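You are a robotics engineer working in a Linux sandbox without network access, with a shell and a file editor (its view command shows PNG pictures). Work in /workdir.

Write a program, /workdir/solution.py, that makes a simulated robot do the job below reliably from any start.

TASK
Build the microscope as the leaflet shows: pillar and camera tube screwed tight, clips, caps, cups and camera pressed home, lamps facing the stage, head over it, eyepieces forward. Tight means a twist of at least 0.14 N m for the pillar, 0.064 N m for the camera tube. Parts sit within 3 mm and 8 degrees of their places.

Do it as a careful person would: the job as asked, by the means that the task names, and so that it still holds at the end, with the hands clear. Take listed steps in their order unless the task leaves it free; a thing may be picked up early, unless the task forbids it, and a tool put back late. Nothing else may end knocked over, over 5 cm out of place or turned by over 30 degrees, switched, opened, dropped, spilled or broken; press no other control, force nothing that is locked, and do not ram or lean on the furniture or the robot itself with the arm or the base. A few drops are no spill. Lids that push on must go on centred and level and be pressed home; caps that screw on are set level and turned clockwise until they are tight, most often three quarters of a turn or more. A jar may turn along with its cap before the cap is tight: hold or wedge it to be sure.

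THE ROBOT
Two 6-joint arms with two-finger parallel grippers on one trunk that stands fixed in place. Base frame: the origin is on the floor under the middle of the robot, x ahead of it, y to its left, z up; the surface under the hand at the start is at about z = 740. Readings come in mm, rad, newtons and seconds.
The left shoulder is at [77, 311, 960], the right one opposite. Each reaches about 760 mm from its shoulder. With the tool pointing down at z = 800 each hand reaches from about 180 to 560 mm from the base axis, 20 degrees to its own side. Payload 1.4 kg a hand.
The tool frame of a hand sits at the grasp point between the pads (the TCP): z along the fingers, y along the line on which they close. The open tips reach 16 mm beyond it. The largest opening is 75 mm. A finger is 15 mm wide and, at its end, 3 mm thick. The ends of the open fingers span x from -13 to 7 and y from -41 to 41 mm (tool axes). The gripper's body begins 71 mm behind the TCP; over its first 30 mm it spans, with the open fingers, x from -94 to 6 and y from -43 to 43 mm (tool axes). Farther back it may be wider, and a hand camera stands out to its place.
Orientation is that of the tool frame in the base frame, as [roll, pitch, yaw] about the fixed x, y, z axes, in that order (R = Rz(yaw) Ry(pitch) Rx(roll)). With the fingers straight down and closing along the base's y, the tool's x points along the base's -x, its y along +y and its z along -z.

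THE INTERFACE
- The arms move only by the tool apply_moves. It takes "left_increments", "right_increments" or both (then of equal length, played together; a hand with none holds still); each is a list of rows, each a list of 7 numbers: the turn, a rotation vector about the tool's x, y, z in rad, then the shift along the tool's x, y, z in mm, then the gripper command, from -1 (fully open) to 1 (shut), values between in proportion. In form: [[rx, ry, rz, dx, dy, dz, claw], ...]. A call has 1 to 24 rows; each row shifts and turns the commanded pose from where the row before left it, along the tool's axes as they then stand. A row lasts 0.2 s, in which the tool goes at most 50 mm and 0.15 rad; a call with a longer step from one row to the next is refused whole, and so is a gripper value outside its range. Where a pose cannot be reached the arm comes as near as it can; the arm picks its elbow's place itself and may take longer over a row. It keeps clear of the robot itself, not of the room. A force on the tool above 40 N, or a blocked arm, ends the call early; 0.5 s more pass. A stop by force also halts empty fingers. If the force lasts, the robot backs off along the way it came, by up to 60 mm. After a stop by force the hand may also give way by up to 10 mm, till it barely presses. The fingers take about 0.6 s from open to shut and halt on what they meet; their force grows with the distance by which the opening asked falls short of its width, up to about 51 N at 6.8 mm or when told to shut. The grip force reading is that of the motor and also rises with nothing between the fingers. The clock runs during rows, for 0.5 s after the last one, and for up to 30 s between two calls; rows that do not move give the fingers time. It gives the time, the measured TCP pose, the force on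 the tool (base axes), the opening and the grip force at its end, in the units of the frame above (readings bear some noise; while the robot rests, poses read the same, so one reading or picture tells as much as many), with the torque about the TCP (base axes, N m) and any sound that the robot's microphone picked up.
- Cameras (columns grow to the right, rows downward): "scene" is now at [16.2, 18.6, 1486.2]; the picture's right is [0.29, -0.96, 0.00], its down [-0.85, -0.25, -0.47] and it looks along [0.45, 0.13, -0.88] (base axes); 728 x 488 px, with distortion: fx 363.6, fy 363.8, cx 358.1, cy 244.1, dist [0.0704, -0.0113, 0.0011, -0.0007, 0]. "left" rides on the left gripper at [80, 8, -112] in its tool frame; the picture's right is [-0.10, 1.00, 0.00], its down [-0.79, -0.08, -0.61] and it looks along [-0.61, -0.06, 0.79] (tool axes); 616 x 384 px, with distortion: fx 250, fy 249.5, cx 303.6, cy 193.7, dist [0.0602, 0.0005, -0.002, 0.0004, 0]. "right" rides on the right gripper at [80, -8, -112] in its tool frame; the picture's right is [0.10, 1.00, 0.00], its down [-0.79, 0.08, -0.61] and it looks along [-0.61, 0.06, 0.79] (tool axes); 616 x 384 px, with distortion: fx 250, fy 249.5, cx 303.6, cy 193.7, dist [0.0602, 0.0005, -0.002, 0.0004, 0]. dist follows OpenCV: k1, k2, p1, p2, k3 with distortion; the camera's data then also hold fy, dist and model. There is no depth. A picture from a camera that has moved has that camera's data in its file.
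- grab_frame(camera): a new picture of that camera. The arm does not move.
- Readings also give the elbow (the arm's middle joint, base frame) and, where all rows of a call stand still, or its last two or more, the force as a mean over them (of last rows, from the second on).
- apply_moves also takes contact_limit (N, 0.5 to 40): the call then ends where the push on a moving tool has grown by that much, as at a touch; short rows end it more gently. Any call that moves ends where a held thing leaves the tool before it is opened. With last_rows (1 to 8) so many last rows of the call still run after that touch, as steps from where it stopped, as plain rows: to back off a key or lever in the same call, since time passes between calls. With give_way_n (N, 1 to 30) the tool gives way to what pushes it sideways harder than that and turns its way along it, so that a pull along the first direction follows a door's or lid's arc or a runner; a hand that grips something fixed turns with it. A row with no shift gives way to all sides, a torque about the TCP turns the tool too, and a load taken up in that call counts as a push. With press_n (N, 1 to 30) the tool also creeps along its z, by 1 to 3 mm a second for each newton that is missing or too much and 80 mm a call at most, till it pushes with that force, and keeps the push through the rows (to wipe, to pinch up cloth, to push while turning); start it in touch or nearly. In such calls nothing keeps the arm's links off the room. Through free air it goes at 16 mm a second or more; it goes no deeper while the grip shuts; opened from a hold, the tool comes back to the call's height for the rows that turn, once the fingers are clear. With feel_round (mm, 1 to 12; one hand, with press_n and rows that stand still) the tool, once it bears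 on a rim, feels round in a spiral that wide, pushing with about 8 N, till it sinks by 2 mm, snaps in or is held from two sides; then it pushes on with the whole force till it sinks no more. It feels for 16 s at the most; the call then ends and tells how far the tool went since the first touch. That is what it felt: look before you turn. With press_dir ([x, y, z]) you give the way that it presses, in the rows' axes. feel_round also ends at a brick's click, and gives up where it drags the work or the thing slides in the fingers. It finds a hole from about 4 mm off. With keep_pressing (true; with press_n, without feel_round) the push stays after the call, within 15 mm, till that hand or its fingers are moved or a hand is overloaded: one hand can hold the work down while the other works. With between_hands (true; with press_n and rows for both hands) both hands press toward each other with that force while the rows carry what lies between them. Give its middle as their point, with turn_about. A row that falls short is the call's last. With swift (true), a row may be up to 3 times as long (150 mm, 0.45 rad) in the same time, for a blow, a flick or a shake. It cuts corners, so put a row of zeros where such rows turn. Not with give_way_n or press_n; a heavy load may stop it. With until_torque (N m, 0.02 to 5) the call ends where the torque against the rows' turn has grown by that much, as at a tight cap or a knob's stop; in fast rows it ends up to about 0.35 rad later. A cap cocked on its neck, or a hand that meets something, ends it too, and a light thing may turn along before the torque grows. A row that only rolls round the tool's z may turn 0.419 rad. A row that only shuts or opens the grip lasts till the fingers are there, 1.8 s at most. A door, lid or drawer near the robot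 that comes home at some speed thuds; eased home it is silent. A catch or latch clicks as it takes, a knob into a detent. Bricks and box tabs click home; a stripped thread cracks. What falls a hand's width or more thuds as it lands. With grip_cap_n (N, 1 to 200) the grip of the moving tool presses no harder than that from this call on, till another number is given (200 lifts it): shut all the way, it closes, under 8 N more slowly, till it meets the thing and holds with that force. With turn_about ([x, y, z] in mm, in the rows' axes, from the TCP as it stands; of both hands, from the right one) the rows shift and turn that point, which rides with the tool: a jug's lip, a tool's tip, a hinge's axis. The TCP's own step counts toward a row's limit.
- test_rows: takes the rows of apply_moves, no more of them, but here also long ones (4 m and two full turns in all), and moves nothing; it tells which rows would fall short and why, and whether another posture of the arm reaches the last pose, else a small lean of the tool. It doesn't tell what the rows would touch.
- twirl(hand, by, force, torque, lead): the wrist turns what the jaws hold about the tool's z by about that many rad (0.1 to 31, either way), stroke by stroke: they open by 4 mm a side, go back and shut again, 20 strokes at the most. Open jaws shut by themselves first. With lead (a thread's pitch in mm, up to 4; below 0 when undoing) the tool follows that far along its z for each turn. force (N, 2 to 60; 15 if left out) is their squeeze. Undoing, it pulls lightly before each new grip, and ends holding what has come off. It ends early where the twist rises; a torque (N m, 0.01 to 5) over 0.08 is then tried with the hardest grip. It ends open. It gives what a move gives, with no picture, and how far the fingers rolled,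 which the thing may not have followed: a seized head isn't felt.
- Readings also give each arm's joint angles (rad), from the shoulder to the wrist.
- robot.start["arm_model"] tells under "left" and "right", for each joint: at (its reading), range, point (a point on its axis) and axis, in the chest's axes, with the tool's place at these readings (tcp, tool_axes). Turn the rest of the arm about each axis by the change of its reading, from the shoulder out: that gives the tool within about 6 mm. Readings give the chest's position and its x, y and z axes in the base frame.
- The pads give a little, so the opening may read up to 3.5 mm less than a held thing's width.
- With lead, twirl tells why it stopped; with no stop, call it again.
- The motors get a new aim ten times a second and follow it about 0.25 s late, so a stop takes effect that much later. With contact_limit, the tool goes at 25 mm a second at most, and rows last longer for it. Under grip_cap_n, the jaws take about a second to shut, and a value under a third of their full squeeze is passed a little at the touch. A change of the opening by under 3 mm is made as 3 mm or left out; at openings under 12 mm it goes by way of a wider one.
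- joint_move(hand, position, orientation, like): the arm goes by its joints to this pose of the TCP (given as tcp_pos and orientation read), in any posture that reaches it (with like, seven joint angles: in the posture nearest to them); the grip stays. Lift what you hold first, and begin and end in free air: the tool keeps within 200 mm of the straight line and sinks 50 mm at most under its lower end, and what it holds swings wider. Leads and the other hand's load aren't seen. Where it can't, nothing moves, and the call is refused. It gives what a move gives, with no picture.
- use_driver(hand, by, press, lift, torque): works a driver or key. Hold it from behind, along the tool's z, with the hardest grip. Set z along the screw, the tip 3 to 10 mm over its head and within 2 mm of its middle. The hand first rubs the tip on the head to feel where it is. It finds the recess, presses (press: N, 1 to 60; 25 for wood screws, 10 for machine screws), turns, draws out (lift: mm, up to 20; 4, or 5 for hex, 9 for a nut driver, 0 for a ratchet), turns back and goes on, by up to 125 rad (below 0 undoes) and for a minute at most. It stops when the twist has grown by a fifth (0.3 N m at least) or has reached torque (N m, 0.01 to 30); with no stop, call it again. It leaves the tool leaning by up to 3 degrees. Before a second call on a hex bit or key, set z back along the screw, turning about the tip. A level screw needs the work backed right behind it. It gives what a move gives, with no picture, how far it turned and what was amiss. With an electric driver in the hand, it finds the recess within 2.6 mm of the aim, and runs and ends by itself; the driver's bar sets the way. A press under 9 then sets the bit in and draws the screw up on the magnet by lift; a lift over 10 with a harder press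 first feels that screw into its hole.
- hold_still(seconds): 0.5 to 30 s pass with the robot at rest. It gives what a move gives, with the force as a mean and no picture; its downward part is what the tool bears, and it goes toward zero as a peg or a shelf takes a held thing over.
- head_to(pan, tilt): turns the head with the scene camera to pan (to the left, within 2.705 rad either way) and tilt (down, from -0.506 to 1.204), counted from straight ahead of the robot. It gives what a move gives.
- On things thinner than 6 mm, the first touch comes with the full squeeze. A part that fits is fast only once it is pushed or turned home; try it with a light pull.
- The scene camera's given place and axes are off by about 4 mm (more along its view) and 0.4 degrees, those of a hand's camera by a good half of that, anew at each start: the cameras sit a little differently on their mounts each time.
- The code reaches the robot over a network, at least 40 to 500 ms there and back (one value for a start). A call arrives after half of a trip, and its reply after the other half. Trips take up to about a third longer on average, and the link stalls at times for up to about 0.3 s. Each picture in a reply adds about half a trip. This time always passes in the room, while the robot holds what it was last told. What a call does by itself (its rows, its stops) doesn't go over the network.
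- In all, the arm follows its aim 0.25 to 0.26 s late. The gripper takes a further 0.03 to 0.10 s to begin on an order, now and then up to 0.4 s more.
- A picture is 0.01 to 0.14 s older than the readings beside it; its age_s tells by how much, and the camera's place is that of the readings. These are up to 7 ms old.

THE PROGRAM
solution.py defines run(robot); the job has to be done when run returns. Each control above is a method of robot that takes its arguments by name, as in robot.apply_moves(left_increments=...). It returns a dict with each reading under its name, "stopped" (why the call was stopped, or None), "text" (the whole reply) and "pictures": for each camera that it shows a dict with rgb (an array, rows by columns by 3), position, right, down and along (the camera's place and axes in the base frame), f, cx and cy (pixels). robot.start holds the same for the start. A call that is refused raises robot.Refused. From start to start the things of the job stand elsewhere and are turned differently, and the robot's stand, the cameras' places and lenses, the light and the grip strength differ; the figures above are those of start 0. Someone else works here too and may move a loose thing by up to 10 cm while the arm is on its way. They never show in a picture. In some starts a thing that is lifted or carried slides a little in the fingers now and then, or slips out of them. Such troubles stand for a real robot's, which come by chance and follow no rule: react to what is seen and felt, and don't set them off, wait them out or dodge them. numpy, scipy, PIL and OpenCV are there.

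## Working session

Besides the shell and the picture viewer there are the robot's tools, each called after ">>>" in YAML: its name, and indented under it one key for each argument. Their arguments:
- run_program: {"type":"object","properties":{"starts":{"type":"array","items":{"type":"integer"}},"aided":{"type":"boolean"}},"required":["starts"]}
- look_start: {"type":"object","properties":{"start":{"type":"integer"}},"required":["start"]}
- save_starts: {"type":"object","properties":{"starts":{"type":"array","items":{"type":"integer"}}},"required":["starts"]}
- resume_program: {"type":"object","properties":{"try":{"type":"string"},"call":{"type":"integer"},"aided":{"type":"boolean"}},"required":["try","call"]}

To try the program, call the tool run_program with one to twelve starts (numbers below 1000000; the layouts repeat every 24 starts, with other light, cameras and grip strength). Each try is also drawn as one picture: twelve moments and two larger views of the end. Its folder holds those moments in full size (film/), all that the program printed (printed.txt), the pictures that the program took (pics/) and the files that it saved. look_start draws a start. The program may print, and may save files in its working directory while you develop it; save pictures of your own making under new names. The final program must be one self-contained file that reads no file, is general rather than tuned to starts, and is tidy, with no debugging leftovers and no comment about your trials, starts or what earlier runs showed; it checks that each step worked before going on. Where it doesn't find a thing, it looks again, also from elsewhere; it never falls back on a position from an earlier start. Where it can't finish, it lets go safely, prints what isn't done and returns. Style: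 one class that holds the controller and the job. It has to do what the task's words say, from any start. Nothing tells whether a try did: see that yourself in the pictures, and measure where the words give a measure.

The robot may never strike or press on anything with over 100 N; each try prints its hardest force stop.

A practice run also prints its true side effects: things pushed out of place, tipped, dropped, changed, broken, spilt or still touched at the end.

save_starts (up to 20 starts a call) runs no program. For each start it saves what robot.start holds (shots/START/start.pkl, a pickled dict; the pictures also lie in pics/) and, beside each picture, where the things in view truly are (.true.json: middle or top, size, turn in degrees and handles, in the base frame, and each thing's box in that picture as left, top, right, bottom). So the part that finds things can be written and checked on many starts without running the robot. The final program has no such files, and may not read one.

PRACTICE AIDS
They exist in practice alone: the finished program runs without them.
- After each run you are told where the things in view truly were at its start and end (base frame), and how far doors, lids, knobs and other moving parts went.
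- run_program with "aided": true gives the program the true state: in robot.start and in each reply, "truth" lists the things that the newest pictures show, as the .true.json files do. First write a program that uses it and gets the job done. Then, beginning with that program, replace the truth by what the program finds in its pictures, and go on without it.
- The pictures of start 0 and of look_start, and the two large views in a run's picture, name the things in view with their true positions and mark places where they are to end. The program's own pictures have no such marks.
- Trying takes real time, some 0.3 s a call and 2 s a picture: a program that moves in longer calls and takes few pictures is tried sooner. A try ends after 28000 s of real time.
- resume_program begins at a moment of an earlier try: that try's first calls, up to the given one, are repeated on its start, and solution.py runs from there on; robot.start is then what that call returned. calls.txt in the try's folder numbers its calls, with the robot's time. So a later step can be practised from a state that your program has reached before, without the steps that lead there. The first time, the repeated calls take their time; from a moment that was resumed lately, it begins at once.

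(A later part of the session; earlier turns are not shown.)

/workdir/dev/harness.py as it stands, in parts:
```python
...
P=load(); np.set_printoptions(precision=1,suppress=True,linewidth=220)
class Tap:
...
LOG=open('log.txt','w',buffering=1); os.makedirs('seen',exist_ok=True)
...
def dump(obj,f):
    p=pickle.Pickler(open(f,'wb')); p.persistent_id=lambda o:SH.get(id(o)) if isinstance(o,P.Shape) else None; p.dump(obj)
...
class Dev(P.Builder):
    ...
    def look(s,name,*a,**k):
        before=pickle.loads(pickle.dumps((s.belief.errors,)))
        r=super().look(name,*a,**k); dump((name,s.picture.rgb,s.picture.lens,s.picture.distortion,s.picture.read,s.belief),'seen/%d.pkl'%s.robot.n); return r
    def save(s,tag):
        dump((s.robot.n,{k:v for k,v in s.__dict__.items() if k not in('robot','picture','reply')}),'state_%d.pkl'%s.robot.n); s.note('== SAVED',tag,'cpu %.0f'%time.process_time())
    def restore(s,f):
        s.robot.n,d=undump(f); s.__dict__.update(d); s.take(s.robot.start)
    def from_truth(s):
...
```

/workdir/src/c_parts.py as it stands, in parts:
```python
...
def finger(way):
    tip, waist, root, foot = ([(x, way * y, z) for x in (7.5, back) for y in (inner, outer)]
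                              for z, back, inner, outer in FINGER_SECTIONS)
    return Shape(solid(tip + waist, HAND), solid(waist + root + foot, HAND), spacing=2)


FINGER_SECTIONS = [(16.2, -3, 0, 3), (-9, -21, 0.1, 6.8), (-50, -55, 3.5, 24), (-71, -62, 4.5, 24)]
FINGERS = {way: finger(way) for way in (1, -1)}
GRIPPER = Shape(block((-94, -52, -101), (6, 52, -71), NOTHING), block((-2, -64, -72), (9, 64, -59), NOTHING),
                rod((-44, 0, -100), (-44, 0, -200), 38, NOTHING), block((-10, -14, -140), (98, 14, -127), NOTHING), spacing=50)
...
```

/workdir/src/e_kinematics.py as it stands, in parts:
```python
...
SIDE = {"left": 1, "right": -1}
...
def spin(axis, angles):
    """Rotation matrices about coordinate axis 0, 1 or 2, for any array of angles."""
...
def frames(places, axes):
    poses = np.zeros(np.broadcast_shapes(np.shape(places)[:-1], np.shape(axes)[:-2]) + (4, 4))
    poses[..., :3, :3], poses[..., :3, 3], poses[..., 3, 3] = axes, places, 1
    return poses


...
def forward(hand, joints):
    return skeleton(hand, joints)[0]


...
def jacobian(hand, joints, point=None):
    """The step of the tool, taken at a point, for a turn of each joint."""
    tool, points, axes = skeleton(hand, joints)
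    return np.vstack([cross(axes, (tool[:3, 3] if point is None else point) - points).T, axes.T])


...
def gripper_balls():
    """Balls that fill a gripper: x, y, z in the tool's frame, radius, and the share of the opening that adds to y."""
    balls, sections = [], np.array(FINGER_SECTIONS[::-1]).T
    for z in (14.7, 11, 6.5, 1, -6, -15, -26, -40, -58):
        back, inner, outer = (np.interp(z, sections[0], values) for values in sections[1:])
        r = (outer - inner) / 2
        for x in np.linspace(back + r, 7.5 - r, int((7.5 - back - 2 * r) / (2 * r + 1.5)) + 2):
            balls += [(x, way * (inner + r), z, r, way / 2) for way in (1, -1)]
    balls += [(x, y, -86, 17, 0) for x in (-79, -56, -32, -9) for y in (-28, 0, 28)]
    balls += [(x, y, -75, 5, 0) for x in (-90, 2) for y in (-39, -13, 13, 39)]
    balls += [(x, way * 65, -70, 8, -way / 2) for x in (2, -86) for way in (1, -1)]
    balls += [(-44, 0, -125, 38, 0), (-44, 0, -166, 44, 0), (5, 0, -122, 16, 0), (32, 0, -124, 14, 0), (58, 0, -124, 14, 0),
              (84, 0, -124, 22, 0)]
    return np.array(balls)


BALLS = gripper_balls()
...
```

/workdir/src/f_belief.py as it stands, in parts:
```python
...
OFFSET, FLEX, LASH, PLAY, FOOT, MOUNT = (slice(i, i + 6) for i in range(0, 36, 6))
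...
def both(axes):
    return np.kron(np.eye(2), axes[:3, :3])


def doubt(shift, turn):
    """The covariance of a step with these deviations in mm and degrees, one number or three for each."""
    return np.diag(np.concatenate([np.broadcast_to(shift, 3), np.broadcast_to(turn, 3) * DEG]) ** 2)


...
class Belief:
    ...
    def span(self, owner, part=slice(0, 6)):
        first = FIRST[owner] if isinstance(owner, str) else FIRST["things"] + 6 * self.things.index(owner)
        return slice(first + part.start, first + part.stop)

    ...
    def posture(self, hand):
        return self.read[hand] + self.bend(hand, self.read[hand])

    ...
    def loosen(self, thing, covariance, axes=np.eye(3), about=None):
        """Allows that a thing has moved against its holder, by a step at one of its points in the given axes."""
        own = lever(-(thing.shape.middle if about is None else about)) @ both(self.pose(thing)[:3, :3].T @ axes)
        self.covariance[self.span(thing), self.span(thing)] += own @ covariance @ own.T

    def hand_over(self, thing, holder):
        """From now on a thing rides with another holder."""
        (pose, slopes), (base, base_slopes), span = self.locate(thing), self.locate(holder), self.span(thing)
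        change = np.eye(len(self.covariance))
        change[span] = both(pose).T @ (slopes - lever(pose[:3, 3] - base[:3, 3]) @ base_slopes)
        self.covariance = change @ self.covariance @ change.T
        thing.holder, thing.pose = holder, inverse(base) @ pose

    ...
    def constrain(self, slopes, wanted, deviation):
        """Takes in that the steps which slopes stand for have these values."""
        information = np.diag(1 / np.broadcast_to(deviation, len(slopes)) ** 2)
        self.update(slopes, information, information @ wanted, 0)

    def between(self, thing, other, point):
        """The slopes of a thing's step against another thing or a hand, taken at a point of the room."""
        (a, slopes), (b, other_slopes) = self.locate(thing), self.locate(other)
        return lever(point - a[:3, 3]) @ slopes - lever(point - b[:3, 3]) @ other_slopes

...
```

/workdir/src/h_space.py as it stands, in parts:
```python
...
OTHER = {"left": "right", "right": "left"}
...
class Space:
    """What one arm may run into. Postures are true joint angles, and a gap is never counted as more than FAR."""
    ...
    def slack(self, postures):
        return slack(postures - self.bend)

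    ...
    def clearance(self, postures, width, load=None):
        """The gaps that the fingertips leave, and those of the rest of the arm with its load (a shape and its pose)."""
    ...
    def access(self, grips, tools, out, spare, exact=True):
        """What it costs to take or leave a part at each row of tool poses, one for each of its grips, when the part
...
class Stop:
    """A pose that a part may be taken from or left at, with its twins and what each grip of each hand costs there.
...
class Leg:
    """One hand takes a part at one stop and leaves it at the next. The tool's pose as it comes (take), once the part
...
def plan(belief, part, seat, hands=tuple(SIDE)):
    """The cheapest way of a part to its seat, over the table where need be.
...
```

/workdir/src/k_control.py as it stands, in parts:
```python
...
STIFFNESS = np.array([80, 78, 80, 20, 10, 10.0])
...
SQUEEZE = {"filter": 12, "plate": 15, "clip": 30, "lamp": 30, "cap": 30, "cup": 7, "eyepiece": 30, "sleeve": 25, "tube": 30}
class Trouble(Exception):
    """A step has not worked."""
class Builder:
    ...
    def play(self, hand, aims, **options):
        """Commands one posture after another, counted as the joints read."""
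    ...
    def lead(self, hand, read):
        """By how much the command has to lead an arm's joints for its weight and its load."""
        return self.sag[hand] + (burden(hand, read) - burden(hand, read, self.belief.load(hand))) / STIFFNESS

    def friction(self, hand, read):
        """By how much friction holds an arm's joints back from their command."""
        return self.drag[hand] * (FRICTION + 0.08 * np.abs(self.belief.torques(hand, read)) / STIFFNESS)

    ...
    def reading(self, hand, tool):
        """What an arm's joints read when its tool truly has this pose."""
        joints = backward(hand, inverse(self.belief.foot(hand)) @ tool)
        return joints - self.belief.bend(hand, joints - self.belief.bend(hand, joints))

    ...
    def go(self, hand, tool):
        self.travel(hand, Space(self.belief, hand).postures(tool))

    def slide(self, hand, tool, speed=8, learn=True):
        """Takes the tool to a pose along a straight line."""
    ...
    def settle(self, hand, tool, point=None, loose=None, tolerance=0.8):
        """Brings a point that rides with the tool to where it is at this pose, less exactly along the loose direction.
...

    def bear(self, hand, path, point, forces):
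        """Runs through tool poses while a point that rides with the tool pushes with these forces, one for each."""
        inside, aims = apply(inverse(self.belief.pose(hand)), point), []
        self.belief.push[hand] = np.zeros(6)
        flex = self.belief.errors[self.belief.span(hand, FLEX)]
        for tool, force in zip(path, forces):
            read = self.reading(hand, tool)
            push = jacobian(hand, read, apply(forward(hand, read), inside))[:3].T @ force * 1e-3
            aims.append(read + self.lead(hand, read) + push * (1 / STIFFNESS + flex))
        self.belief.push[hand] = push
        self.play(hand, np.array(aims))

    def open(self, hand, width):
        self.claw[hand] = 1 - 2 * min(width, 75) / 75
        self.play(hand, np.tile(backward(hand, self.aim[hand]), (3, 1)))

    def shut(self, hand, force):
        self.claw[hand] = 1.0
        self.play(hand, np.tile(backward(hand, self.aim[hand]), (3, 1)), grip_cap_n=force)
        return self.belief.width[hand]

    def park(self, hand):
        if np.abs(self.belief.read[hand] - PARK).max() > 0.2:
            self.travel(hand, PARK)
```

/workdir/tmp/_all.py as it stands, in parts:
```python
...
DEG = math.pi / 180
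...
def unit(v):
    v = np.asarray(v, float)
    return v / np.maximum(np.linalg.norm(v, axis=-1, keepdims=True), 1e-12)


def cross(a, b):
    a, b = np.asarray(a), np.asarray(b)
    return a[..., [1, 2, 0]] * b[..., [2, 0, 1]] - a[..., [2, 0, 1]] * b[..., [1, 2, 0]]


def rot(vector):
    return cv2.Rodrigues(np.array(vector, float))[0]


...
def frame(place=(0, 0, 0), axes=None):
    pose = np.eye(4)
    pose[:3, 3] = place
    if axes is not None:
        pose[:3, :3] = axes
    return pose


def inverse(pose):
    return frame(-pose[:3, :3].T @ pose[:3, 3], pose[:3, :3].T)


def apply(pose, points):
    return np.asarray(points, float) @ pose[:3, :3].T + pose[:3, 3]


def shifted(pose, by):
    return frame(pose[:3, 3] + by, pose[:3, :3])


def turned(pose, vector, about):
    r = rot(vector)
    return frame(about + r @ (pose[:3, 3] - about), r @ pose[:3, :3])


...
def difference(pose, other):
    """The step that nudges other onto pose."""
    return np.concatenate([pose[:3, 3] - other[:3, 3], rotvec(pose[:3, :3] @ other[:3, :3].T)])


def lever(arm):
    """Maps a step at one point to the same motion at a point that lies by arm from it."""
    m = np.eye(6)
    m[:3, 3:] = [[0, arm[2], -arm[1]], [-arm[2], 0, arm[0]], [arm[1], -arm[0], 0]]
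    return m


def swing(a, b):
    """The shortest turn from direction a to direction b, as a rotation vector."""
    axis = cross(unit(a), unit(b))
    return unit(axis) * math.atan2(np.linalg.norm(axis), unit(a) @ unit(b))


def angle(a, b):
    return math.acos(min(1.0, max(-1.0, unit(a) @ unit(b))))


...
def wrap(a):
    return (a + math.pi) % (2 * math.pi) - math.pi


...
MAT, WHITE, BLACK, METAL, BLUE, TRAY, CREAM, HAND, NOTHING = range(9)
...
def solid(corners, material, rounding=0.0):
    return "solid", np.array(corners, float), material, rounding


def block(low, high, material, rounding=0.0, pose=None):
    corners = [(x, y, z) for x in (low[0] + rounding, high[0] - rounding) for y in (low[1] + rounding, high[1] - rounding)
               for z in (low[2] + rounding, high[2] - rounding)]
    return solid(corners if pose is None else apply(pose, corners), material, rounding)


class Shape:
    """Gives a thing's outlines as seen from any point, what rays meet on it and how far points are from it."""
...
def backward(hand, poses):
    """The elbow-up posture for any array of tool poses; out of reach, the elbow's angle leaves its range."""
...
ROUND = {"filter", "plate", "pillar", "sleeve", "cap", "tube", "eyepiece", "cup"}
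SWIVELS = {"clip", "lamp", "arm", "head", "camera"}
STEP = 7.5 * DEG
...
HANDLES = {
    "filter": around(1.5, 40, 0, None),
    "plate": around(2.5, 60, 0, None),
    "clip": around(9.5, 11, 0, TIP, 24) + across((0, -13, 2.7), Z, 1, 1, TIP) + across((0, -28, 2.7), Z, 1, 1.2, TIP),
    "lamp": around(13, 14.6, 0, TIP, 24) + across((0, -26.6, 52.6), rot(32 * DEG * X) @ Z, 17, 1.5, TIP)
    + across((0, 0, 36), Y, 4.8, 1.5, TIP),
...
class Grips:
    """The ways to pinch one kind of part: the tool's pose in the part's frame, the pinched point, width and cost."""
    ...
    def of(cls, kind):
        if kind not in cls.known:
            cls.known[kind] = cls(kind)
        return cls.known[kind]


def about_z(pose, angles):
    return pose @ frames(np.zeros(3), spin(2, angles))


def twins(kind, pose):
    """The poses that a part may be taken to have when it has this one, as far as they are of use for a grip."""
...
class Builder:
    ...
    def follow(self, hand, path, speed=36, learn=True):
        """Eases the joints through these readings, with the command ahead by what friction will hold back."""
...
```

View /workdir/tmp/m.png

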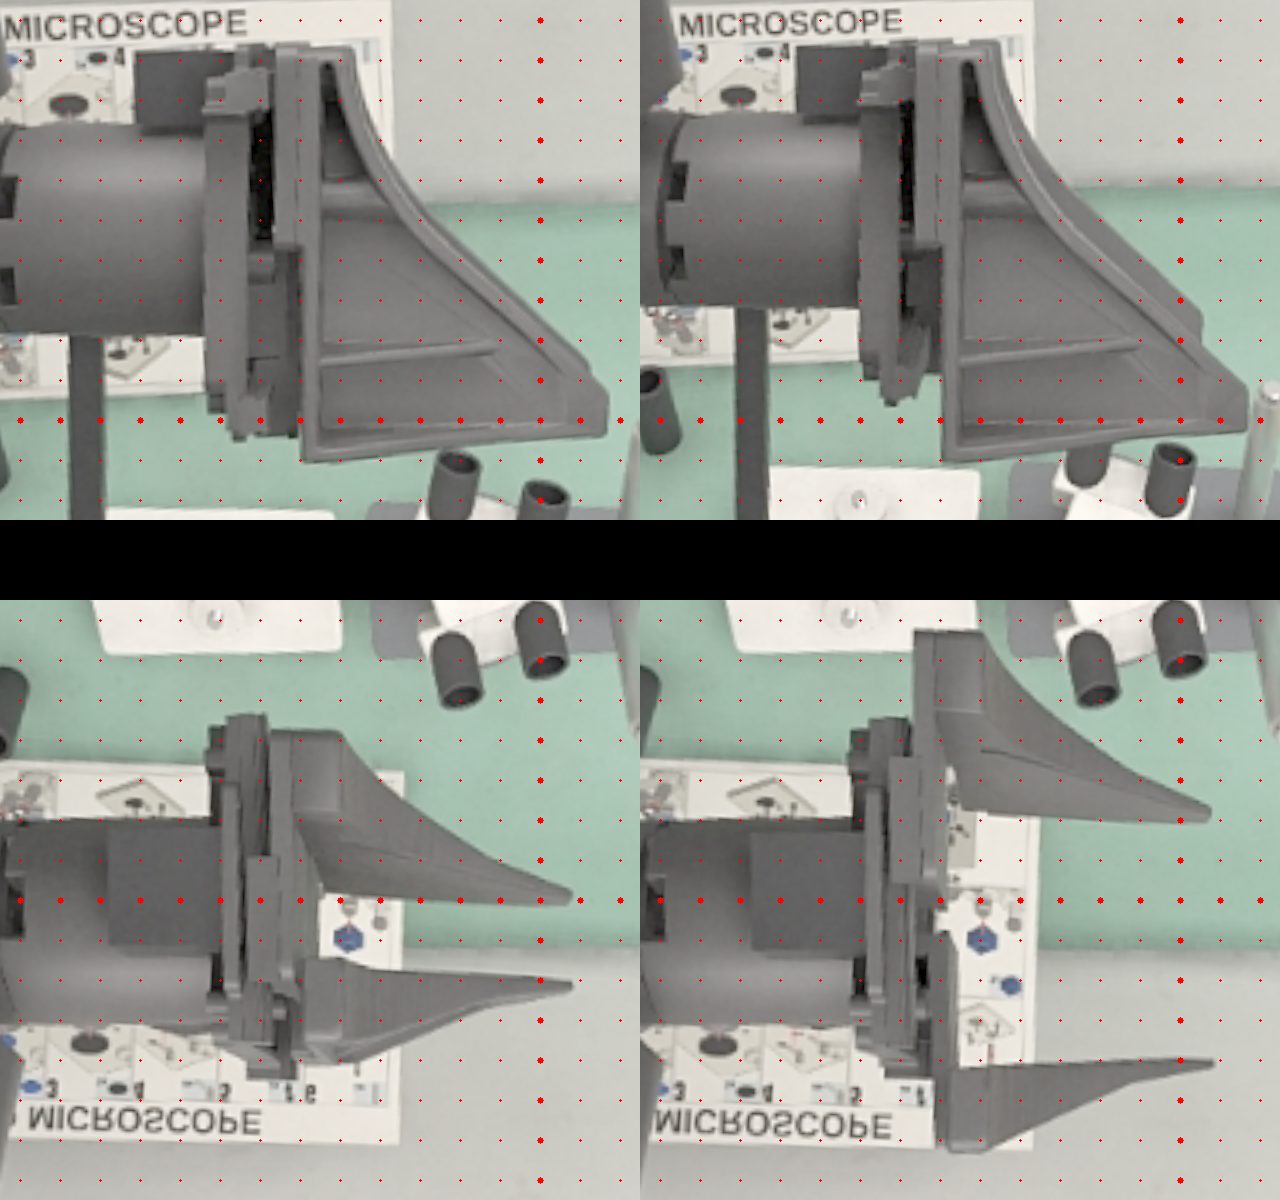

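```bash
cd /workdir && python - <<'E'
import re
def sub(f,a,b):
    s=open(f).read(); assert s.count(a)==1,(f,a,s.count(a)); open(f,'w').write(s.replace(a,b))
sub('src/c_parts.py','''    tip, waist, root, foot = ([(x, way * y, z) for x in (7.5, back) for y in (inner, outer)]
                              for z, back, inner, outer in FINGER_SECTIONS)
    return Shape(solid(tip + waist, HAND), solid(waist + root + foot, HAND), spacing=2)
''','''    cuts = [[(x, way * y, z) for x in (7.5, back) for y in (inner, outer)] for z, back, inner, outer in FINGER_SECTIONS]
    return Shape(solid(cuts[0] + cuts[1], HAND), solid(cuts[1] + cuts[2], HAND), solid(sum(cuts[2:], []), HAND), spacing=2)
''')
sub('src/c_parts.py','FINGER_SECTIONS = [(16.2, -3, 0, 3), (-9, -21, 0.1, 6.8), (-50, -55, 3.5, 24), (-71, -62, 4.5, 24)]',
 'FINGER_SECTIONS = [(16.2, -3, 0, 3), (-9, -24, 0.1, 6.8), (-36, -58, 2.3, 18.1), (-50, -93, 3.5, 24), (-68, -93, 4.5, 24)]')
sub('src/e_kinematics.py','(14.7, 11, 6.5, 1, -6, -15, -26, -40, -58)','(14.7, 11, 6.5, 1, -6, -15, -26, -40, -57)')
sub('src/e_kinematics.py','''    balls += [(x, y, -86, 17, 0)''','''    balls += [(x, way * 23, z, 5, way / 2) for x in (-89, 3) for z in (-52, -63) for way in (1, -1)]
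    balls += [(x, y, -86, 17, 0)''')
sub('src/e_kinematics.py','''    balls += [(x, way * 65, -70, 8, -way / 2) for x in (2, -86) for way in (1, -1)]
''','')
sub('src/e_kinematics.py','(x, y, -75, 5, 0) for x in (-90, 2) for y in (-39, -13, 13, 39)','(x, y, -72, 6, 0) for x in (-89, 1) for y in (-39, -13, 13, 39)')
sub('src/c_parts.py','block((-2, -64, -72), (9, 64, -59), NOTHING)','block((-2, -64, -72), (9, 64, -59), NOTHING)')

# control: bear with friction, stir
s=open('src/k_control.py').read()
a=s.index('    def bear('); b=s.index('    def open(')
s=s[:a]+'''    def bear(self, hand, path, point, forces, **options):
        """Runs through tool poses while a point that rides with the tool pushes with these forces, one for each."""
        belief = self.belief
        inside, aims, last, way = apply(inverse(belief.pose(hand)), point), [], belief.read[hand], np.zeros(6)
        belief.push[hand] = np.zeros(6)
        for tool, force in zip(path, np.broadcast_to(forces, (len(path), 3))):
            read = self.reading(hand, tool)
            push = jacobian(hand, read, apply(forward(hand, read), inside))[:3].T @ force * 1e-3
            way = np.where(np.abs(read - last) > 0.002, np.sign(read - last), way) * bool(aims)
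            give = 1 / STIFFNESS + belief.errors[belief.span(hand, FLEX)]
            aims.append(read + self.lead(hand, read) + push * give + way * self.friction(hand, read))
            last = read
        belief.push[hand] = push
        self.play(hand, np.array(aims), **options)

    def stir(self, hand, tool, point, axis, force, reach, done=lambda: False):
        """Pushes a point against an axis and drives it round in growing circles, till done or till they reach so far."""
        inside, across = apply(inverse(self.belief.pose(hand)), point), unit(cross(axis, [1, 0.3, 0]))
        circle = np.array([rot(a * axis) @ across for a in np.arange(1, 11) * math.pi / 5])
        side, middle = 0.3 * force, point
        while side < 1.6 * force + 2 and not done():
            now = apply(self.belief.pose(hand), inside)
            there = shifted(tool, (now - apply(tool, inside)) @ axis * axis)
            self.bear(hand, [there] * 10, now, side * circle - force * axis)
            gone = np.linalg.norm(cross(apply(self.belief.pose(hand), inside) - middle, axis))
            self.note("stir", side, apply(self.belief.pose(hand), inside) - middle, np.array(self.reply[hand + "_wrist_force"]))
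            if gone > reach:
                break
            side += 0.5 if gone < 0.4 else 0.25

    def twist(self, hand, pose):
        """The torque in N m that a tool gives about the z axis of a pose."""
        arm = (self.belief.pose(hand)[:3, 3] - pose[:3, 3]) * 1e-3
        return -(self.reply[hand + "_wrist_torque"] + cross(arm, self.reply[hand + "_wrist_force"])) @ pose[:3, 2]

'''+s[b:]
open('src/k_control.py','w').write(s)

sub('src/f_belief.py','''    def hand_over(''','''    def pin(self, thing, pose, covariance):
        """Sets a thing's pose against its holder afresh; the covariance is that of a step in its own frame."""
        span, thing.pose = self.span(thing), pose
        self.covariance[span] = self.covariance[:, span] = 0
        self.covariance[span, span] = covariance

    def hand_over(''')
E
cat >> src/h_space.py <<'E'
def best_stroke(belief, part, yaw, hands=tuple(SIDE)):
    """The grip that turns a seated part best about its axis by this angle, or by as much of it as one stroke can.

    Gives a leg from the part's present pose to that at the stroke's end, and the stroke's angle; or None."""
    pose, grips, count = belief.pose(part), Grips.of(part.kind), max(math.ceil(abs(yaw) / STEP - 1e-6), 1)
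    if part.kind in ROUND:
        starts = about_z(pose, np.arange(48) * math.copysign(STEP, yaw))
        poses, rows = starts, (np.arange(48)[:, None] + np.arange(count + 1)) % 48
    else:
        starts = twins(part.kind, pose)
        poses = np.concatenate([about_z(start, np.linspace(0, yaw, count + 1)) for start in starts])
        rows = np.arange(len(poses)).reshape(len(starts), -1)
    stop, best = Stop(part.kind, starts, np.zeros(3), 0, True), (np.inf,)
    lean = 1 + grips.tools[:, 2, 2]
    for hand in hands:
        costs = Space(belief, hand, [part]).access(grips, poses[:, None] @ grips.tools, np.zeros(3), stop.spare + 3)
        costs = np.maximum.accumulate(costs[rows], 1)[:, 1:] + 2 * lean
        costs += 2.5 * count / np.arange(1, count + 1)[:, None]
        best = min(best, (costs.min(), hand, *np.unravel_index(costs.argmin(), costs.shape)))
    if len(best) == 1 or not np.isfinite(best[0]):
        return None
    _, hand, twin, length, grip = best
    return Leg(hand, grip, pose, stop, twin, stop, twin), yaw * (length + 1) / count


E
cat > src/m_job.py <<'E'
    # ------------------------------------------------------------ taking and leaving parts

    def grasp(self, part, leg, squeeze=None):
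        """Takes a part with a leg's grip, after a close look at it."""
        belief, hand = self.belief, leg.hand
        self.park(OTHER[hand])
        self.open(hand, leg.width + leg.start.spare)
        self.go(hand, belief.pose(part) @ leg.take @ frame(-35 * Z))
        self.note("look far", self.look(hand, part)[part])
        self.slide(hand, belief.pose(part) @ leg.take @ frame(-14 * Z))
        self.note("look near", self.look(hand, part)[part])
        tool = belief.pose(part) @ leg.take
        self.slide(hand, tool, 4)
        self.note("grasp miss", self.settle(hand, tool))
        width = self.shut(hand, squeeze or SQUEEZE.get(part.kind, 50))
        self.note("width", width, leg.width)
        if not -4.5 < width - leg.width < 3:
            raise Trouble(f"the {part.kind} is not in the grip")

    def hold(self, part, leg):
        """From now on a part rides with the hand whose fingers have shut on it and lined it up."""
        belief, hand = self.belief, leg.hand
        belief.hand_over(part, hand)
        part.pose = turned(part.pose, swing(part.pose[:3, :3] @ leg.grip[:3, 1], Y), apply(part.pose, leg.point))
        part.pose = shifted(part.pose, -apply(part.pose, leg.point)[1] * Y)
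        tool = belief.pose(hand)
        belief.loosen(part, doubt((0.5, 20, 0.5), (20, 2, 20)), tool[:3, :3], leg.point)
        slopes = both(tool).T @ belief.between(part, hand, apply(belief.pose(part), leg.point))
        belief.constrain(slopes[[1, 3, 5]], np.zeros(3), np.array([0.3, 0.012, 0.012]))
        belief.loosen(part, doubt(0.1, (0.1, 0.1, 3)), belief.pose(part)[:3, :3], leg.point)

    def let_go(self, part, leg, holder):
        """Opens the fingers and draws them back."""
        belief, hand = self.belief, leg.hand
        belief.hand_over(part, holder)
        self.open(hand, leg.width + leg.end.spare)
        self.slide(hand, belief.pose(hand) @ frame(-35 * Z), learn=False)

    def set_down(self, part, leg):
        belief, hand = self.belief, leg.hand
        self.go(hand, shifted(leg.goal, 22 * Z) @ inverse(part.pose))
        self.note("look held", self.look(hand, part)[part])
        self.slide(hand, shifted(leg.goal, 4 * Z) @ inverse(part.pose))
        self.settle(hand, shifted(leg.goal, 4 * Z) @ inverse(part.pose), tolerance=1.5)
        self.slide(hand, shifted(leg.goal, -1.5 * Z) @ inverse(part.pose), 3, False)
        self.note("down", difference(belief.pose(part), leg.goal))
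        self.let_go(part, leg, None)
        belief.loosen(part, doubt((2, 2, 1), (3, 3, 4)))
        self.note("look left", self.look(hand, part)[part])

    def offset(self, part, seat):
        """Where a part's lower end is against where it is when home, in the seat's axes."""
        low = part.shape.low[2] * Z
        return apply(inverse(self.belief.pose(seat.parent) @ seat.pose) @ self.belief.pose(part), low) - low

    def insert(self, part, leg, seat):
        belief, hand = self.belief, leg.hand
        place = inverse(belief.pose(seat.parent)) @ leg.goal
        axis = (belief.pose(seat.parent) @ seat.pose)[:3, 2]
        entry = seat.entry - seat.drop

        def tool(height):
            return shifted(belief.pose(seat.parent) @ place, height * axis) @ inverse(part.pose)

        def tip(height):
            return apply(belief.pose(seat.parent) @ seat.pose, (part.shape.low[2] + seat.drop + height) * Z)

        def miss():
            return lever(tip(0) - tool(0)[:3, 3]) @ difference(belief.pose(hand), tool(0))

        def height():
            return miss()[:3] @ axis

        self.go(hand, tool(entry + 14))
        shares = self.look(hand, part, seat.parent)
        self.note("look hover", shares[part], shares[seat.parent], "in hand", difference(inverse(part.pose), leg.grip))
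        self.slide(hand, tool(entry + 4), 4)
        shares = self.look(hand, part, seat.parent)
        self.note("look low", shares[part], shares[seat.parent], miss())
        self.note("settled", self.settle(hand, tool(entry + 3), tip(entry + 3), axis, 0.6))
        self.slide(hand, tool(max(entry - 4, -1)), 2, False)
        self.note("entered", entry, miss())
        if seat.drop:
            return
        if entry > 25:
            self.slide(hand, tool(3), 6, False)
            self.note("slid", miss())
        for force in (2, 3, 3):
            self.bear(hand, [tool(height())] * 4, tip(height()), -force * axis)
            self.note("force", force, miss(), np.array(self.reply[hand + "_wrist_force"]), self.sound())
        if height() > max(entry - 2.5, 2) or entry > 25 and height() > 3:
            self.stir(hand, tool(height()), tip(height()), axis, 3, 3, lambda: height() < (entry - 2.5 if entry < 25 else 3))
        before = 3
        for force in ((6, 9, 12, 15, 20, 25, 30, 3) if seat.fit == "press" else (6, 3)):
            self.bear(hand, [tool(height())] * 4, tip(height()), -np.linspace(before, force, 5)[1:, None] * axis)
            before, sound = force, self.sound()
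            self.note("force", force, miss(), np.array(self.reply[hand + "_wrist_force"]), sound)
        self.bear(hand, [tool(height())] * 3, tip(height()), np.zeros(3))
        shares = self.look(hand, part, seat.parent)
        self.note("look in", shares[part], shares[seat.parent], miss())

    def rub(self, part, seat):
        """Rubs a disc with the fingertips till it lies in its recess."""
        belief = self.belief
        top = apply(belief.pose(seat.parent) @ seat.pose, part.shape.high[2] * Z)
        axes = spin(2, np.arange(24) * 2 * STEP)[:, None] @ spin(1, math.pi + np.arange(-4, 5) * STEP)
        tools, best = frames(top - axes @ [2.2, 0, 16.2], axes).reshape(-1, 4, 4), (np.inf,)
        for hand in SIDE:
            space = Space(belief, hand, [part])
            postures = space.postures(tools + frame(4 * Z) - np.eye(4))
            room = space.clearance(postures, 0)[1]
            costs = np.where((space.slack(postures) > 0.08) & (room > 0), 0.12 / np.abs(space.slack(postures)) + 3 / (np.abs(room) + 1.5)
                             + 6 * (1 + tools[:, 2, 2]) + 0.2 * np.linalg.norm(postures - belief.posture(hand), axis=1), np.inf)
            best = min(best, (costs.min(), hand, costs.argmin()))
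        _, hand, i = best
        self.park(OTHER[hand])
        self.open(hand, 16)
        self.go(hand, shifted(tools[i], 20 * Z))
        self.slide(hand, shifted(tools[i], 6 * Z))
        self.slide(hand, shifted(tools[i], -1 * Z), 2, False)
        self.bear(hand, [tools[i]] * 3, top, -2.5 * Z)
        point = apply(belief.pose(hand), [2.2, 0, 16.2])
        self.note("rub", point - top, np.degrees(angle(tools[i][:3, 2], -Z)))
        self.stir(hand, belief.pose(hand), point, Z, 2.5, 3)
        self.note("rubbed", apply(belief.pose(hand), [2.2, 0, 16.2]) - top)
        self.bear(hand, [belief.pose(hand)] * 2, top, np.zeros(3))
        self.slide(hand, shifted(belief.pose(hand), 30 * Z), learn=False)
        belief.loosen(part, doubt(1.5, 3))
        self.note("look rubbed", self.look(hand, part)[part], self.offset(part, seat), angle(part.pose[:3, 2], seat.pose[:3, 2]) / DEG)

    def roll(self, hand, pivot, yaw, force=0.0, **options):
        """Takes a tool round the z axis of a pose, pushing against that axis."""
        tool, axis = self.belief.pose(hand), pivot[:3, 2]
        shares = np.linspace(0, 1, math.ceil(abs(yaw) / 0.09) + 2)
        path = [turned(tool, share * yaw * axis, pivot[:3, 3]) for share in shares]
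        self.bear(hand, path, pivot[:3, 3], -force * axis, **options)

    def fit(self, seat, part):
        belief = self.belief
        while True:
            cost, legs = plan(belief, part, seat)
            self.note("plan", part.kind, cost, [(leg.hand, np.degrees(angle((leg.goal @ leg.grip)[:3, 2], -Z))) for leg in legs])
            if not legs:
                raise Trouble("no plan")
            leg = legs[0]
            self.grasp(part, leg)
            self.hold(part, leg)
            self.slide(leg.hand, shifted(belief.pose(leg.hand), leg.start.out))
            self.note("look lifted", self.look(leg.hand, part)[part])
            if leg.end.seated:
                break
            self.set_down(part, leg)
        self.insert(part, leg, seat)
        self.let_go(part, leg, seat.parent)
        belief.loosen(part, doubt(1.5, 2))
        self.note("look after", self.look(leg.hand, part)[part], self.offset(part, seat), angle(part.pose[:3, 2], seat.pose[:3, 2]) / DEG, "yaw", self.yaw(part, seat) / DEG)
        if seat.drop:
            self.rub(part, seat)
        if seat.fit != "screw":
            self.fix(part, seat)

    def yaw(self, part, seat):
        """By how much a seated part is turned from the way it has to face."""
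        axes = (inverse(self.belief.pose(seat.parent) @ seat.pose) @ self.belief.pose(part))[:3, :3]
        folds = 4 if part.kind == "camera" else 1
        return wrap(folds * math.atan2(axes[1, 0] - axes[0, 1], axes[0, 0] + axes[1, 1])) / folds

    def fix(self, part, seat):
        """Notes that a part is home."""
        swivels = part.kind in SWIVELS
        self.belief.pin(part, about_z(seat.pose, self.yaw(part, seat) * swivels), doubt(0.3, (0.3, 0.3, 2 * swivels)))
        seat.part, part.seat = part, seat

    def note(self, *words):
        pass


E
cat > dev/sol_mech.py <<'E'
exec(open('/workdir/dev/harness.py').read())
def run(robot):
    b=Dev(Tap(robot)); cfg={}; exec(open('/workdir/dev/cfg.py').read(),cfg)
    if cfg.get('STATE'): b.restore(glob.glob('/workdir/runs/'+cfg['STATE'])[0])
    else: b.from_truth()
    B=b.belief
    try:
        if 'before' in cfg: cfg['before'](b,P,np)
        for group in b.steps[:cfg.get('UPTO',13)]:
            for i,seat in enumerate(group):
                if seat.part: continue
                ps=[t for t in B.things if t.kind==seat.on]; seat.parent=ps[i%len(ps)]
                b.fit(seat,[t for t in B.things if t.kind==seat.kind and not t.seat][0]); b.save(seat.kind)
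        if 'after' in cfg: cfg['after'](b,P,np)
    except Exception: LOG.write(traceback.format_exc())
E
cp dev/sol_mech.py solution.py; echo "UPTO=4" > dev/cfg.py
sed -i 's/^CUPS={}/CUPS={1:[(434,-375)],0:[(426,-227)],17:[(357,-320)]}/' dev/harness.py
cd dev && OMP_NUM_THREADS=1 python -c "
from lib import *
print(len(BALLS))
for k in HANDLES: print(k,len(Grips.of(k).tools),end=', ')"
```

```text
108
filter 15, plate 15, clip 1642, lamp 2070, pillar 216, sleeve 192, arm 1172, cap 240, head 2394, tube 288, camera 336, eyepiece 240, cup 104, 
```

>>> run_program:
  starts: [1]

```text
start 1: the program ran to its end; ended at 624 s after 336 calls; force stops 0; side effects: ms clip1 is still touched; picture: runs/015_start1/film.png
truly, at the start (base frame, mm): microscope base middle [477.0, 32.0, 760.0], turned -85.0 degrees; blue filter middle [314.0, 437.0, 755.0], turned -90.0 degrees; stage plate middle [314.0, 357.0, 756.0], turned -90.0 degrees; spot lamp middle [406.0, 304.0, 749.0], turned -136.0 degrees; spot lamp middle [217.0, 173.0, 748.0], turned -2.0 degrees; spacer sleeve middle [581.0, 160.0, 775.0], turned 168.0 degrees; focus arm middle [528.0, 301.0, 763.0], turned -126.0 degrees; microscope head middle [501.0, -168.0, 811.0], turned -90.0 degrees; eyepiece middle [292.0, -184.0, 763.0], turned 124.0 degrees; eyepiece middle [290.0, 53.0, 763.0], turned -174.0 degrees; stage clip middle [501.0, 416.0, 745.0], turned -33.0 degrees; stage clip middle [365.0, 263.0, 750.0], turned -153.0 degrees; pillar middle [519.0, -268.0, 824.0], turned -90.0 degrees; pillar cap middle [379.0, -164.0, 748.0], turned -174.0 degrees; camera tube middle [307.0, -98.0, 755.0], turned 133.0 degrees; microscope camera middle [370.0, -222.0, 758.0], turned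 128.0 degrees
truly, at the end (base frame, mm): microscope base middle [477.0, 32.0, 760.0], turned -85.0 degrees; stage plate middle [447.0, 30.0, 761.0], turned -71.0 degrees; spot lamp middle [217.0, 173.0, 748.0], turned -2.0 degrees; spacer sleeve middle [586.0, 159.0, 775.0], turned 171.0 degrees; focus arm middle [528.0, 301.0, 763.0], turned -126.0 degrees; microscope head middle [501.0, -168.0, 811.0], turned -90.0 degrees; eyepiece middle [292.0, -184.0, 763.0], turned 124.0 degrees; eyepiece middle [290.0, 53.0, 763.0], turned -174.0 degrees; stage clip middle [505.0, 53.0, 767.0], turned 163.0 degrees; stage clip middle [486.0, 27.0, 765.0], turned -168.0 degrees; pillar middle [519.0, -268.0, 824.0], turned -90.0 degrees; pillar cap middle [379.0, -164.0, 748.0], turned -174.0 degrees; camera tube middle [307.0, -98.0, 755.0], turned 133.0 degrees; microscope camera middle [370.0, -222.0, 758.0], turned 128.0 degrees; eye cup middle [434.0, -375.0, 747.0], turned 177.0 degrees; eye cup middle [224.0, -151.0, 747.0], turned 59.0 degrees
```

```bash
cd /workdir && cat $(ls -d runs/* | tail -1)/log.txt
```

```text
22 == SAVED survey cpu 2
22 plan filter 1.66 ((left 37.50))
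26 look far 0.78
28 look near 0.80
36 grasp miss [0.3 0.7 1.3|-0.1 -0.4 0.0]
37 width 38.80 40.00
39 look lifted 0.80
42 look hover 0.70 0.78 in hand [0.8 -0.5 -2.4|1.8 -0.4 -0.5]
44 look low 0.76 0.80 [-1.2 0.5 10.0|0.6 -0.1 -0.4]
48 settled [-0.1 0.5 1.2|-0.4 -0.5 0.1]
49 entered 5.00 [2.7 -2.1 5.0|-0.3 -0.3 0.1]
52 look after 0.77 [2.32 1.7  4.99] 5.18 yaw -134.63
57 rub [-1.53  0.83  3.69] 7.50
58 stir 0.75 [ 0.14  1.01 -0.01] [ 2.2 -2.   3.2]
59 stir 1.00 [-0.11  1.93  0.8 ] [ 2.4 -1.4  0.5]
60 stir 1.25 [-1.38  2.97  0.19] [-2.8  0.9  2.9]
60 rubbed [-2.9   3.8   3.87]
63 look rubbed 0.65 [1.91 1.6  4.97] 6.63
63 == SAVED filter cpu 3
63 plan plate 1.66 ((left 30.00))
66 look far 0.65
68 look near 0.64
72 grasp miss [-0.4 -0.1 -0.2|-0.3 -0.0 -0.1]
73 width 58.30 60.00
75 look lifted 0.74
77 look hover 0.77 0.78 in hand [-0.1 0.1 0.3|0.4 -0.1 0.0]
79 look low 0.71 0.81 [-0.1 -1.2 4.8|-0.2 -0.2 0.2]
82 settled [0.1 0.1 1.1|0.3 0.2 0.1]
83 entered 0.80 [2.0 -0.9 0.9|-0.3 -0.3 -0.0]
86 look after 0.85 [1.23 1.41 3.41] 3.06 yaw 15.30
91 rub [-1.62  0.77  3.97] 7.50
92 stir 0.75 [ 0.09  0.98 -0.6 ] [ 2.  -2.1 -0.5]
93 stir 1.00 [0.59 1.08 0.  ] [ 0.2 -0.5  3.3]
94 stir 1.25 [-3.16  6.32 -1.62] [-2.2  1.8  0.7]
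94 rubbed [-4.77  7.1   2.35]
97 look rubbed 0.87 [-1.04 -0.56  1.48] 0.99
97 == SAVED plate cpu 5
97 plan clip 10.78 ((left 30.00) (left 45.00))
100 look far 0.69
102 look near 0.62
110 grasp miss [-1.1 -0.8 -0.2|0.4 0.4 -0.0]
111 width 9.60 11.00
113 look lifted 0.68
116 look held 0.29
119 down [0.7 -1.7 0.5|-0.2 -0.1 0.0]
122 look left 0.52
122 plan clip 6.68 ((left 45.00))
125 look far 0.63
127 look near 0.64
135 grasp miss [1.7 1.4 -0.3|0.9 -0.2 -0.1]
136 width 9.60 11.00
138 look lifted None
141 look hover 0.46 0.84 in hand [-0.2 -1.7 0.9|-0.3 -3.6 -8.1]
143 look low 0.48 0.84 [1.3 0.6 10.7|0.7 0.5 0.6]
150 settled [0.8 0.8 1.3|-0.5 -0.5 0.4]
151 entered 8.00 [-0.6 -2.9 10.1|-1.1 0.6 -0.1]
152 force 2 [-1.4 -2.6 10.4|-1.2 0.9 0.0] [ 0.9 -0.4  1.3] 
153 force 3 [-1.4 -1.9 9.8|-1.1 0.8 0.1] [1.4 0.1 2.4] 
154 force 3 [-0.9 -2.1 10.1|-1.1 0.7 0.0] [ 3.7 -0.7  1.6] 
155 stir 0.90 [-0.39 -0.45 -0.32] [ 5.2 -0.1  2.3]
156 stir 1.15 [ 0.15  0.68 -0.41] [ 5.2 -0.3  2.3]
157 stir 1.40 [ 0.42  1.23 -0.16] [ 5.2 -1.5  1.6]
158 stir 1.65 [-0.01  2.4  -0.48] [-0.8 -0.8  3.3]
159 stir 1.90 [ 0.04  2.67 -0.32] [ 1.3 -0.7  3.6]
160 stir 2.15 [-0.88  2.36 -0.72] [ 1.9 -1.1  2.8]
161 stir 2.40 [-1.66  3.83 -0.39] [ 0.  -1.2  3.8]
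162 force 6 [-2.7 2.8 9.5|0.6 0.8 0.0] [-3.5 -0.5  5. ] 
163 force 9 [-2.9 1.6 9.9|0.3 0.8 -0.1] [-1.9  0.   8.3] 
164 force 12 [-3.9 0.8 9.3|0.2 0.9 -0.1] [ 0.5  0.3 12.7] 
165 force 15 [-4.2 0.3 9.6|0.1 1.2 -0.2] [ 4.9 -1.3 15. ] 
166 force 20 [-2.9 10.8 -2.5|3.5 0.5 -0.2] [ 1.1  2.2 17.5] 
167 force 25 [-5.1 11.3 -5.4|3.3 1.3 -0.3] [ 0.3  1.2 26.4] 
168 force 30 [-7.5 11.5 -10.0|3.2 2.3 -0.2] [ 2.1  0.7 30.9] 
169 force 3 [1.7 7.2 -3.7|1.5 -0.2 -0.1] [-2.8  2.6  4.6] 
171 look in 0.21 0.81 [5.2 6.5 -0.4|0.4 -0.7 0.3]
174 look after 0.46 [-3.9   6.84 -2.42] 2.94 yaw 161.08
174 == SAVED clip cpu 12
174 plan clip 9.32 ((left 15.00) (right 60.00))
177 look far 0.69
179 look near 0.69
186 grasp miss [-0.4 -0.0 -0.6|0.1 0.1 -0.2]
187 width 9.60 11.00
189 look lifted 0.64
192 look held 0.56
196 down [0.6 -0.5 1.0|-0.3 0.8 0.7]
199 look left 0.73
199 plan clip 9.27 ((left 7.50) (left 60.00))
202 look far 0.67
204 look near 0.60
208 grasp miss [-0.1 0.2 -0.6|-0.0 0.0 -0.0]
209 width 9.90 11.00
211 look lifted 0.50
213 look held 0.62
216 down [0.5 0.3 -0.9|0.1 -0.3 0.1]
219 look left 0.67
219 plan clip 9.36 ((left 0.00) (left 60.00))
222 look far 0.64
224 look near 0.69
229 grasp miss [0.0 0.0 -0.8|0.4 0.2 -0.0]
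230 width 9.60 11.00
232 look lifted 0.67
234 look held 0.67
239 down [-1.0 1.1 -2.8|0.2 0.4 0.5]
242 look left 0.63
242 plan clip 9.37 ((left 0.00) (left 60.00))
245 look far 0.61
247 look near 0.65
255 grasp miss [2.0 -1.1 -0.3|-0.1 -0.1 -0.1]
256 width 9.60 11.00
258 look lifted 0.66
260 look held 0.65
262 down [-1.5 -1.1 -3.0|0.1 0.4 -0.2]
265 look left 0.61
265 plan clip 11.29 ((left 7.50) (right 60.00))
268 look far 0.55
270 look near 0.63
278 grasp miss [1.3 -0.7 1.0|-0.4 0.1 0.0]
279 width 0.00 1.00
281 look lifted 0.68
283 look held 0.51
287 down [-2.6 2.6 -1.0|0.4 -0.1 -0.1]
290 look left 0.65
290 plan clip 5.48 ((left 60.00))
293 look far 0.72
295 look near 0.72
303 grasp miss [0.9 -2.0 -1.1|-0.2 0.4 -0.0]
304 width 9.60 11.00
306 look lifted 0.11
309 look hover 0.36 0.82 in hand [0.9 0.0 -3.7|-0.0 0.5 -0.0]
311 look low 0.43 0.69 [-0.3 -0.0 12.4|0.1 -0.8 0.4]
318 settled [0.0 -0.4 1.7|-0.2 -0.7 -0.2]
319 entered 8.00 [0.3 2.3 6.4|0.5 -0.4 0.0]
320 force 2 [-0.1 2.1 6.9|0.5 -0.5 0.0] [-0.9  0.9  1.2] 
321 force 3 [-0.5 1.7 6.9|0.4 -0.5 -0.0] [-0.4  0.5  1.7] 
322 force 3 [-0.4 1.7 7.0|0.4 -0.5 -0.0] [-0.6  1.2  2.9] 
323 stir 0.90 [-0.59 -0.67 -0.49] [-1.   1.4  2.4]
324 stir 1.15 [-0.55 -0.46 -0.66] [-2.   1.6  4. ]
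325 stir 1.40 [-0.69  0.08 -1.01] [-1.  -0.9  3.1]
326 stir 1.65 [-0.63  0.31 -1.25] [-1.6  0.3  2.6]
327 stir 1.90 [-0.37  0.57 -1.29] [-1.3 -0.2  3.6]
328 stir 2.15 [-0.44  0.47 -1.44] [-0.8 -1.6  4. ]
329 stir 2.40 [-0.51  0.64 -1.56] [-2.2 -0.2  2.3]
330 force 6 [0.1 2.6 6.2|0.1 -0.4 -0.0] [-1.   0.2  5.6] 
331 force 9 [-0.8 2.2 6.1|0.1 -0.5 -0.1] [-0.9 -0.8  8.8] 
332 force 12 [-1.3 2.6 4.3|0.4 -0.3 -0.2] [-1.4  2.7 10.5] 
333 force 15 [-1.7 3.1 2.5|0.5 -0.4 -0.3] [-2.9  1.6 15.9] 
   SOUND 334 heard: snap
334 force 20 [-2.5 4.5 0.9|0.9 -0.2 -0.5] [-3.7  1.6 22.4] (heard: snap)
335 force 25 [-3.9 6.6 -2.7|1.8 0.2 -0.6] [-5.5  3.2 26.6] 
   STOP 336 stopped in row 4 (left hand): the arm was blocked; the commanded pose is now the measured one
Traceback (most recent call last):
  File "solution.py", line 13, in run
    b.fit(seat,[t for t in B.things if t.kind==seat.kind and not t.seat][0]); b.save(seat.kind)
    ~~~~~^^^^^^^^^^^^^^^^^^^^^^^^^^^^^^^^^^^^^^^^^^^^^^^^^^^^^^^^^^^^^^^^^^^
  File "/workdir/runs/015_start1/prog.py", line 1643, in fit
    self.insert(part, leg, seat)
    ~~~~~~~~~~~^^^^^^^^^^^^^^^^^
  File "/workdir/runs/015_start1/prog.py", line 1585, in insert
    self.bear(hand, [tool(height())] * 4, tip(height()), -np.linspace(before, force, 5)[1:, None] * axis)
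    ~~~~~~~~~^^^^^^^^^^^^^^^^^^^^^^^^^^^^^^^^^^^^^^^^^^^^^^^^^^^^^^^^^^^^^^^^^^^^^^^^^^^^^^^^^^^^^^^^^^^^
  File "/workdir/runs/015_start1/prog.py", line 1424, in bear
    self.play(hand, np.array(aims), **options)
    ~~~~~~~~~^^^^^^^^^^^^^^^^^^^^^^^^^^^^^^^^^
  File "/workdir/runs/015_start1/prog.py", line 1314, in play
    raise Trouble(f"the {hand} arm stopped: {self.reply['stopped'] or 'out of reach'}")
prog.Trouble: the left arm stopped: stopped in row 4 (left hand): the arm was blocked; the commanded pose is now the measured one
```

```bash
cd /workdir/dev && S=300 C=5 python show.py - 127:clip 138:clip*1.5 141:clip*1.3 143:clip*1.3 '143:clip*1.3!' 199:clip 219:clip 309:clip*1.3 311:clip*1.3 '311:clip*1.3!'
```

```text
(no output)
```

View /workdir/tmp/m.png

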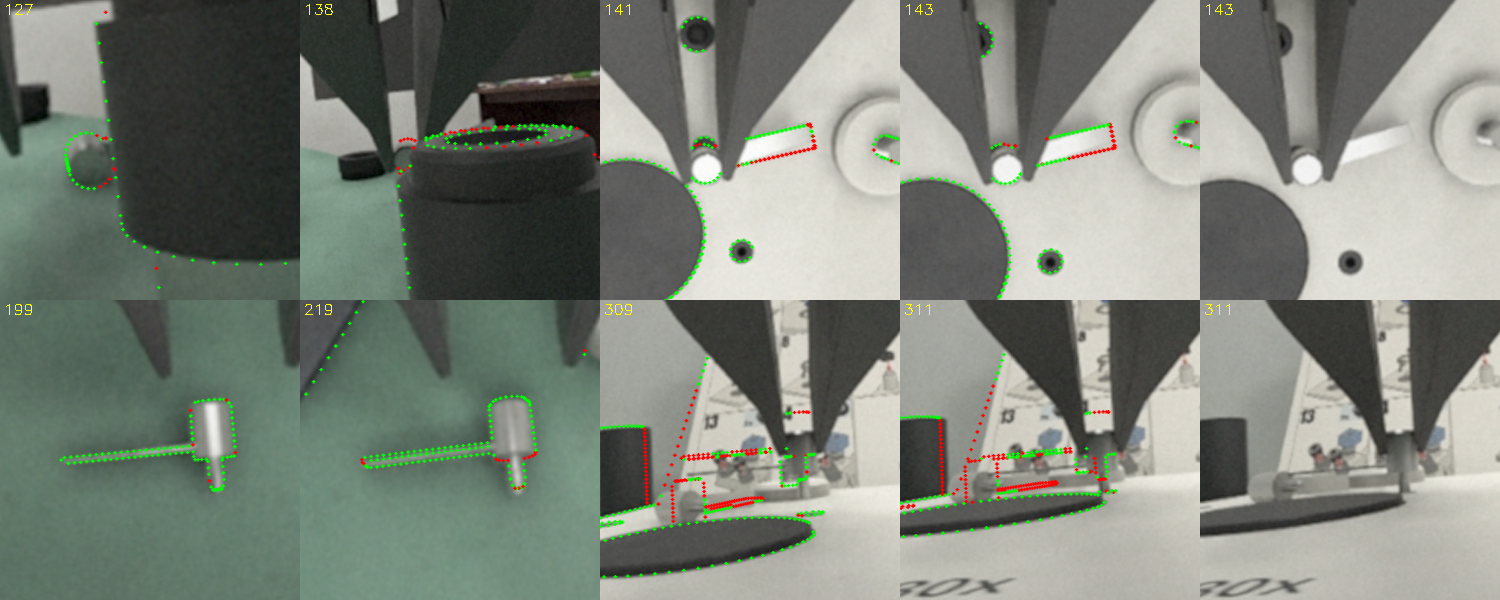

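```bash
cd /workdir && cat > solution.py <<'E'
exec(open('/workdir/dev/harness.py').read())
def run(robot):
    b=Dev(Tap(robot)); B=b.belief; out=[]
    for h,q in (('left',[-0.5,0.5,1.3,0.9,0.2,0.3]),('right',[0.5,0.9,0.9,0.6,-0.5,-0.3])):
        q=np.array(q); b.follow(h,[q-0.1]); b.follow(h,[q],8)
        aim=P.backward(h,b.aim[h]); rng=np.random.default_rng(0)
        seq=[0.001]*12+[-0.001]*36+[0.001]*36+[0.003]*8+[-0.003]*16+[0.003]*12
        for d in seq:
            aim=aim+d; b.play(h,np.array([aim,aim])); out.append((h,aim.copy(),B.read[h].copy(),b.lead(h,B.read[h]),b.friction(h,B.read[h]),np.array(b.reply[h+'_joint angles'])))
        b.follow(h,[P.PARK])
    pickle.dump(out,open('out.pkl','wb'))
E
```

```text
(no output)
```

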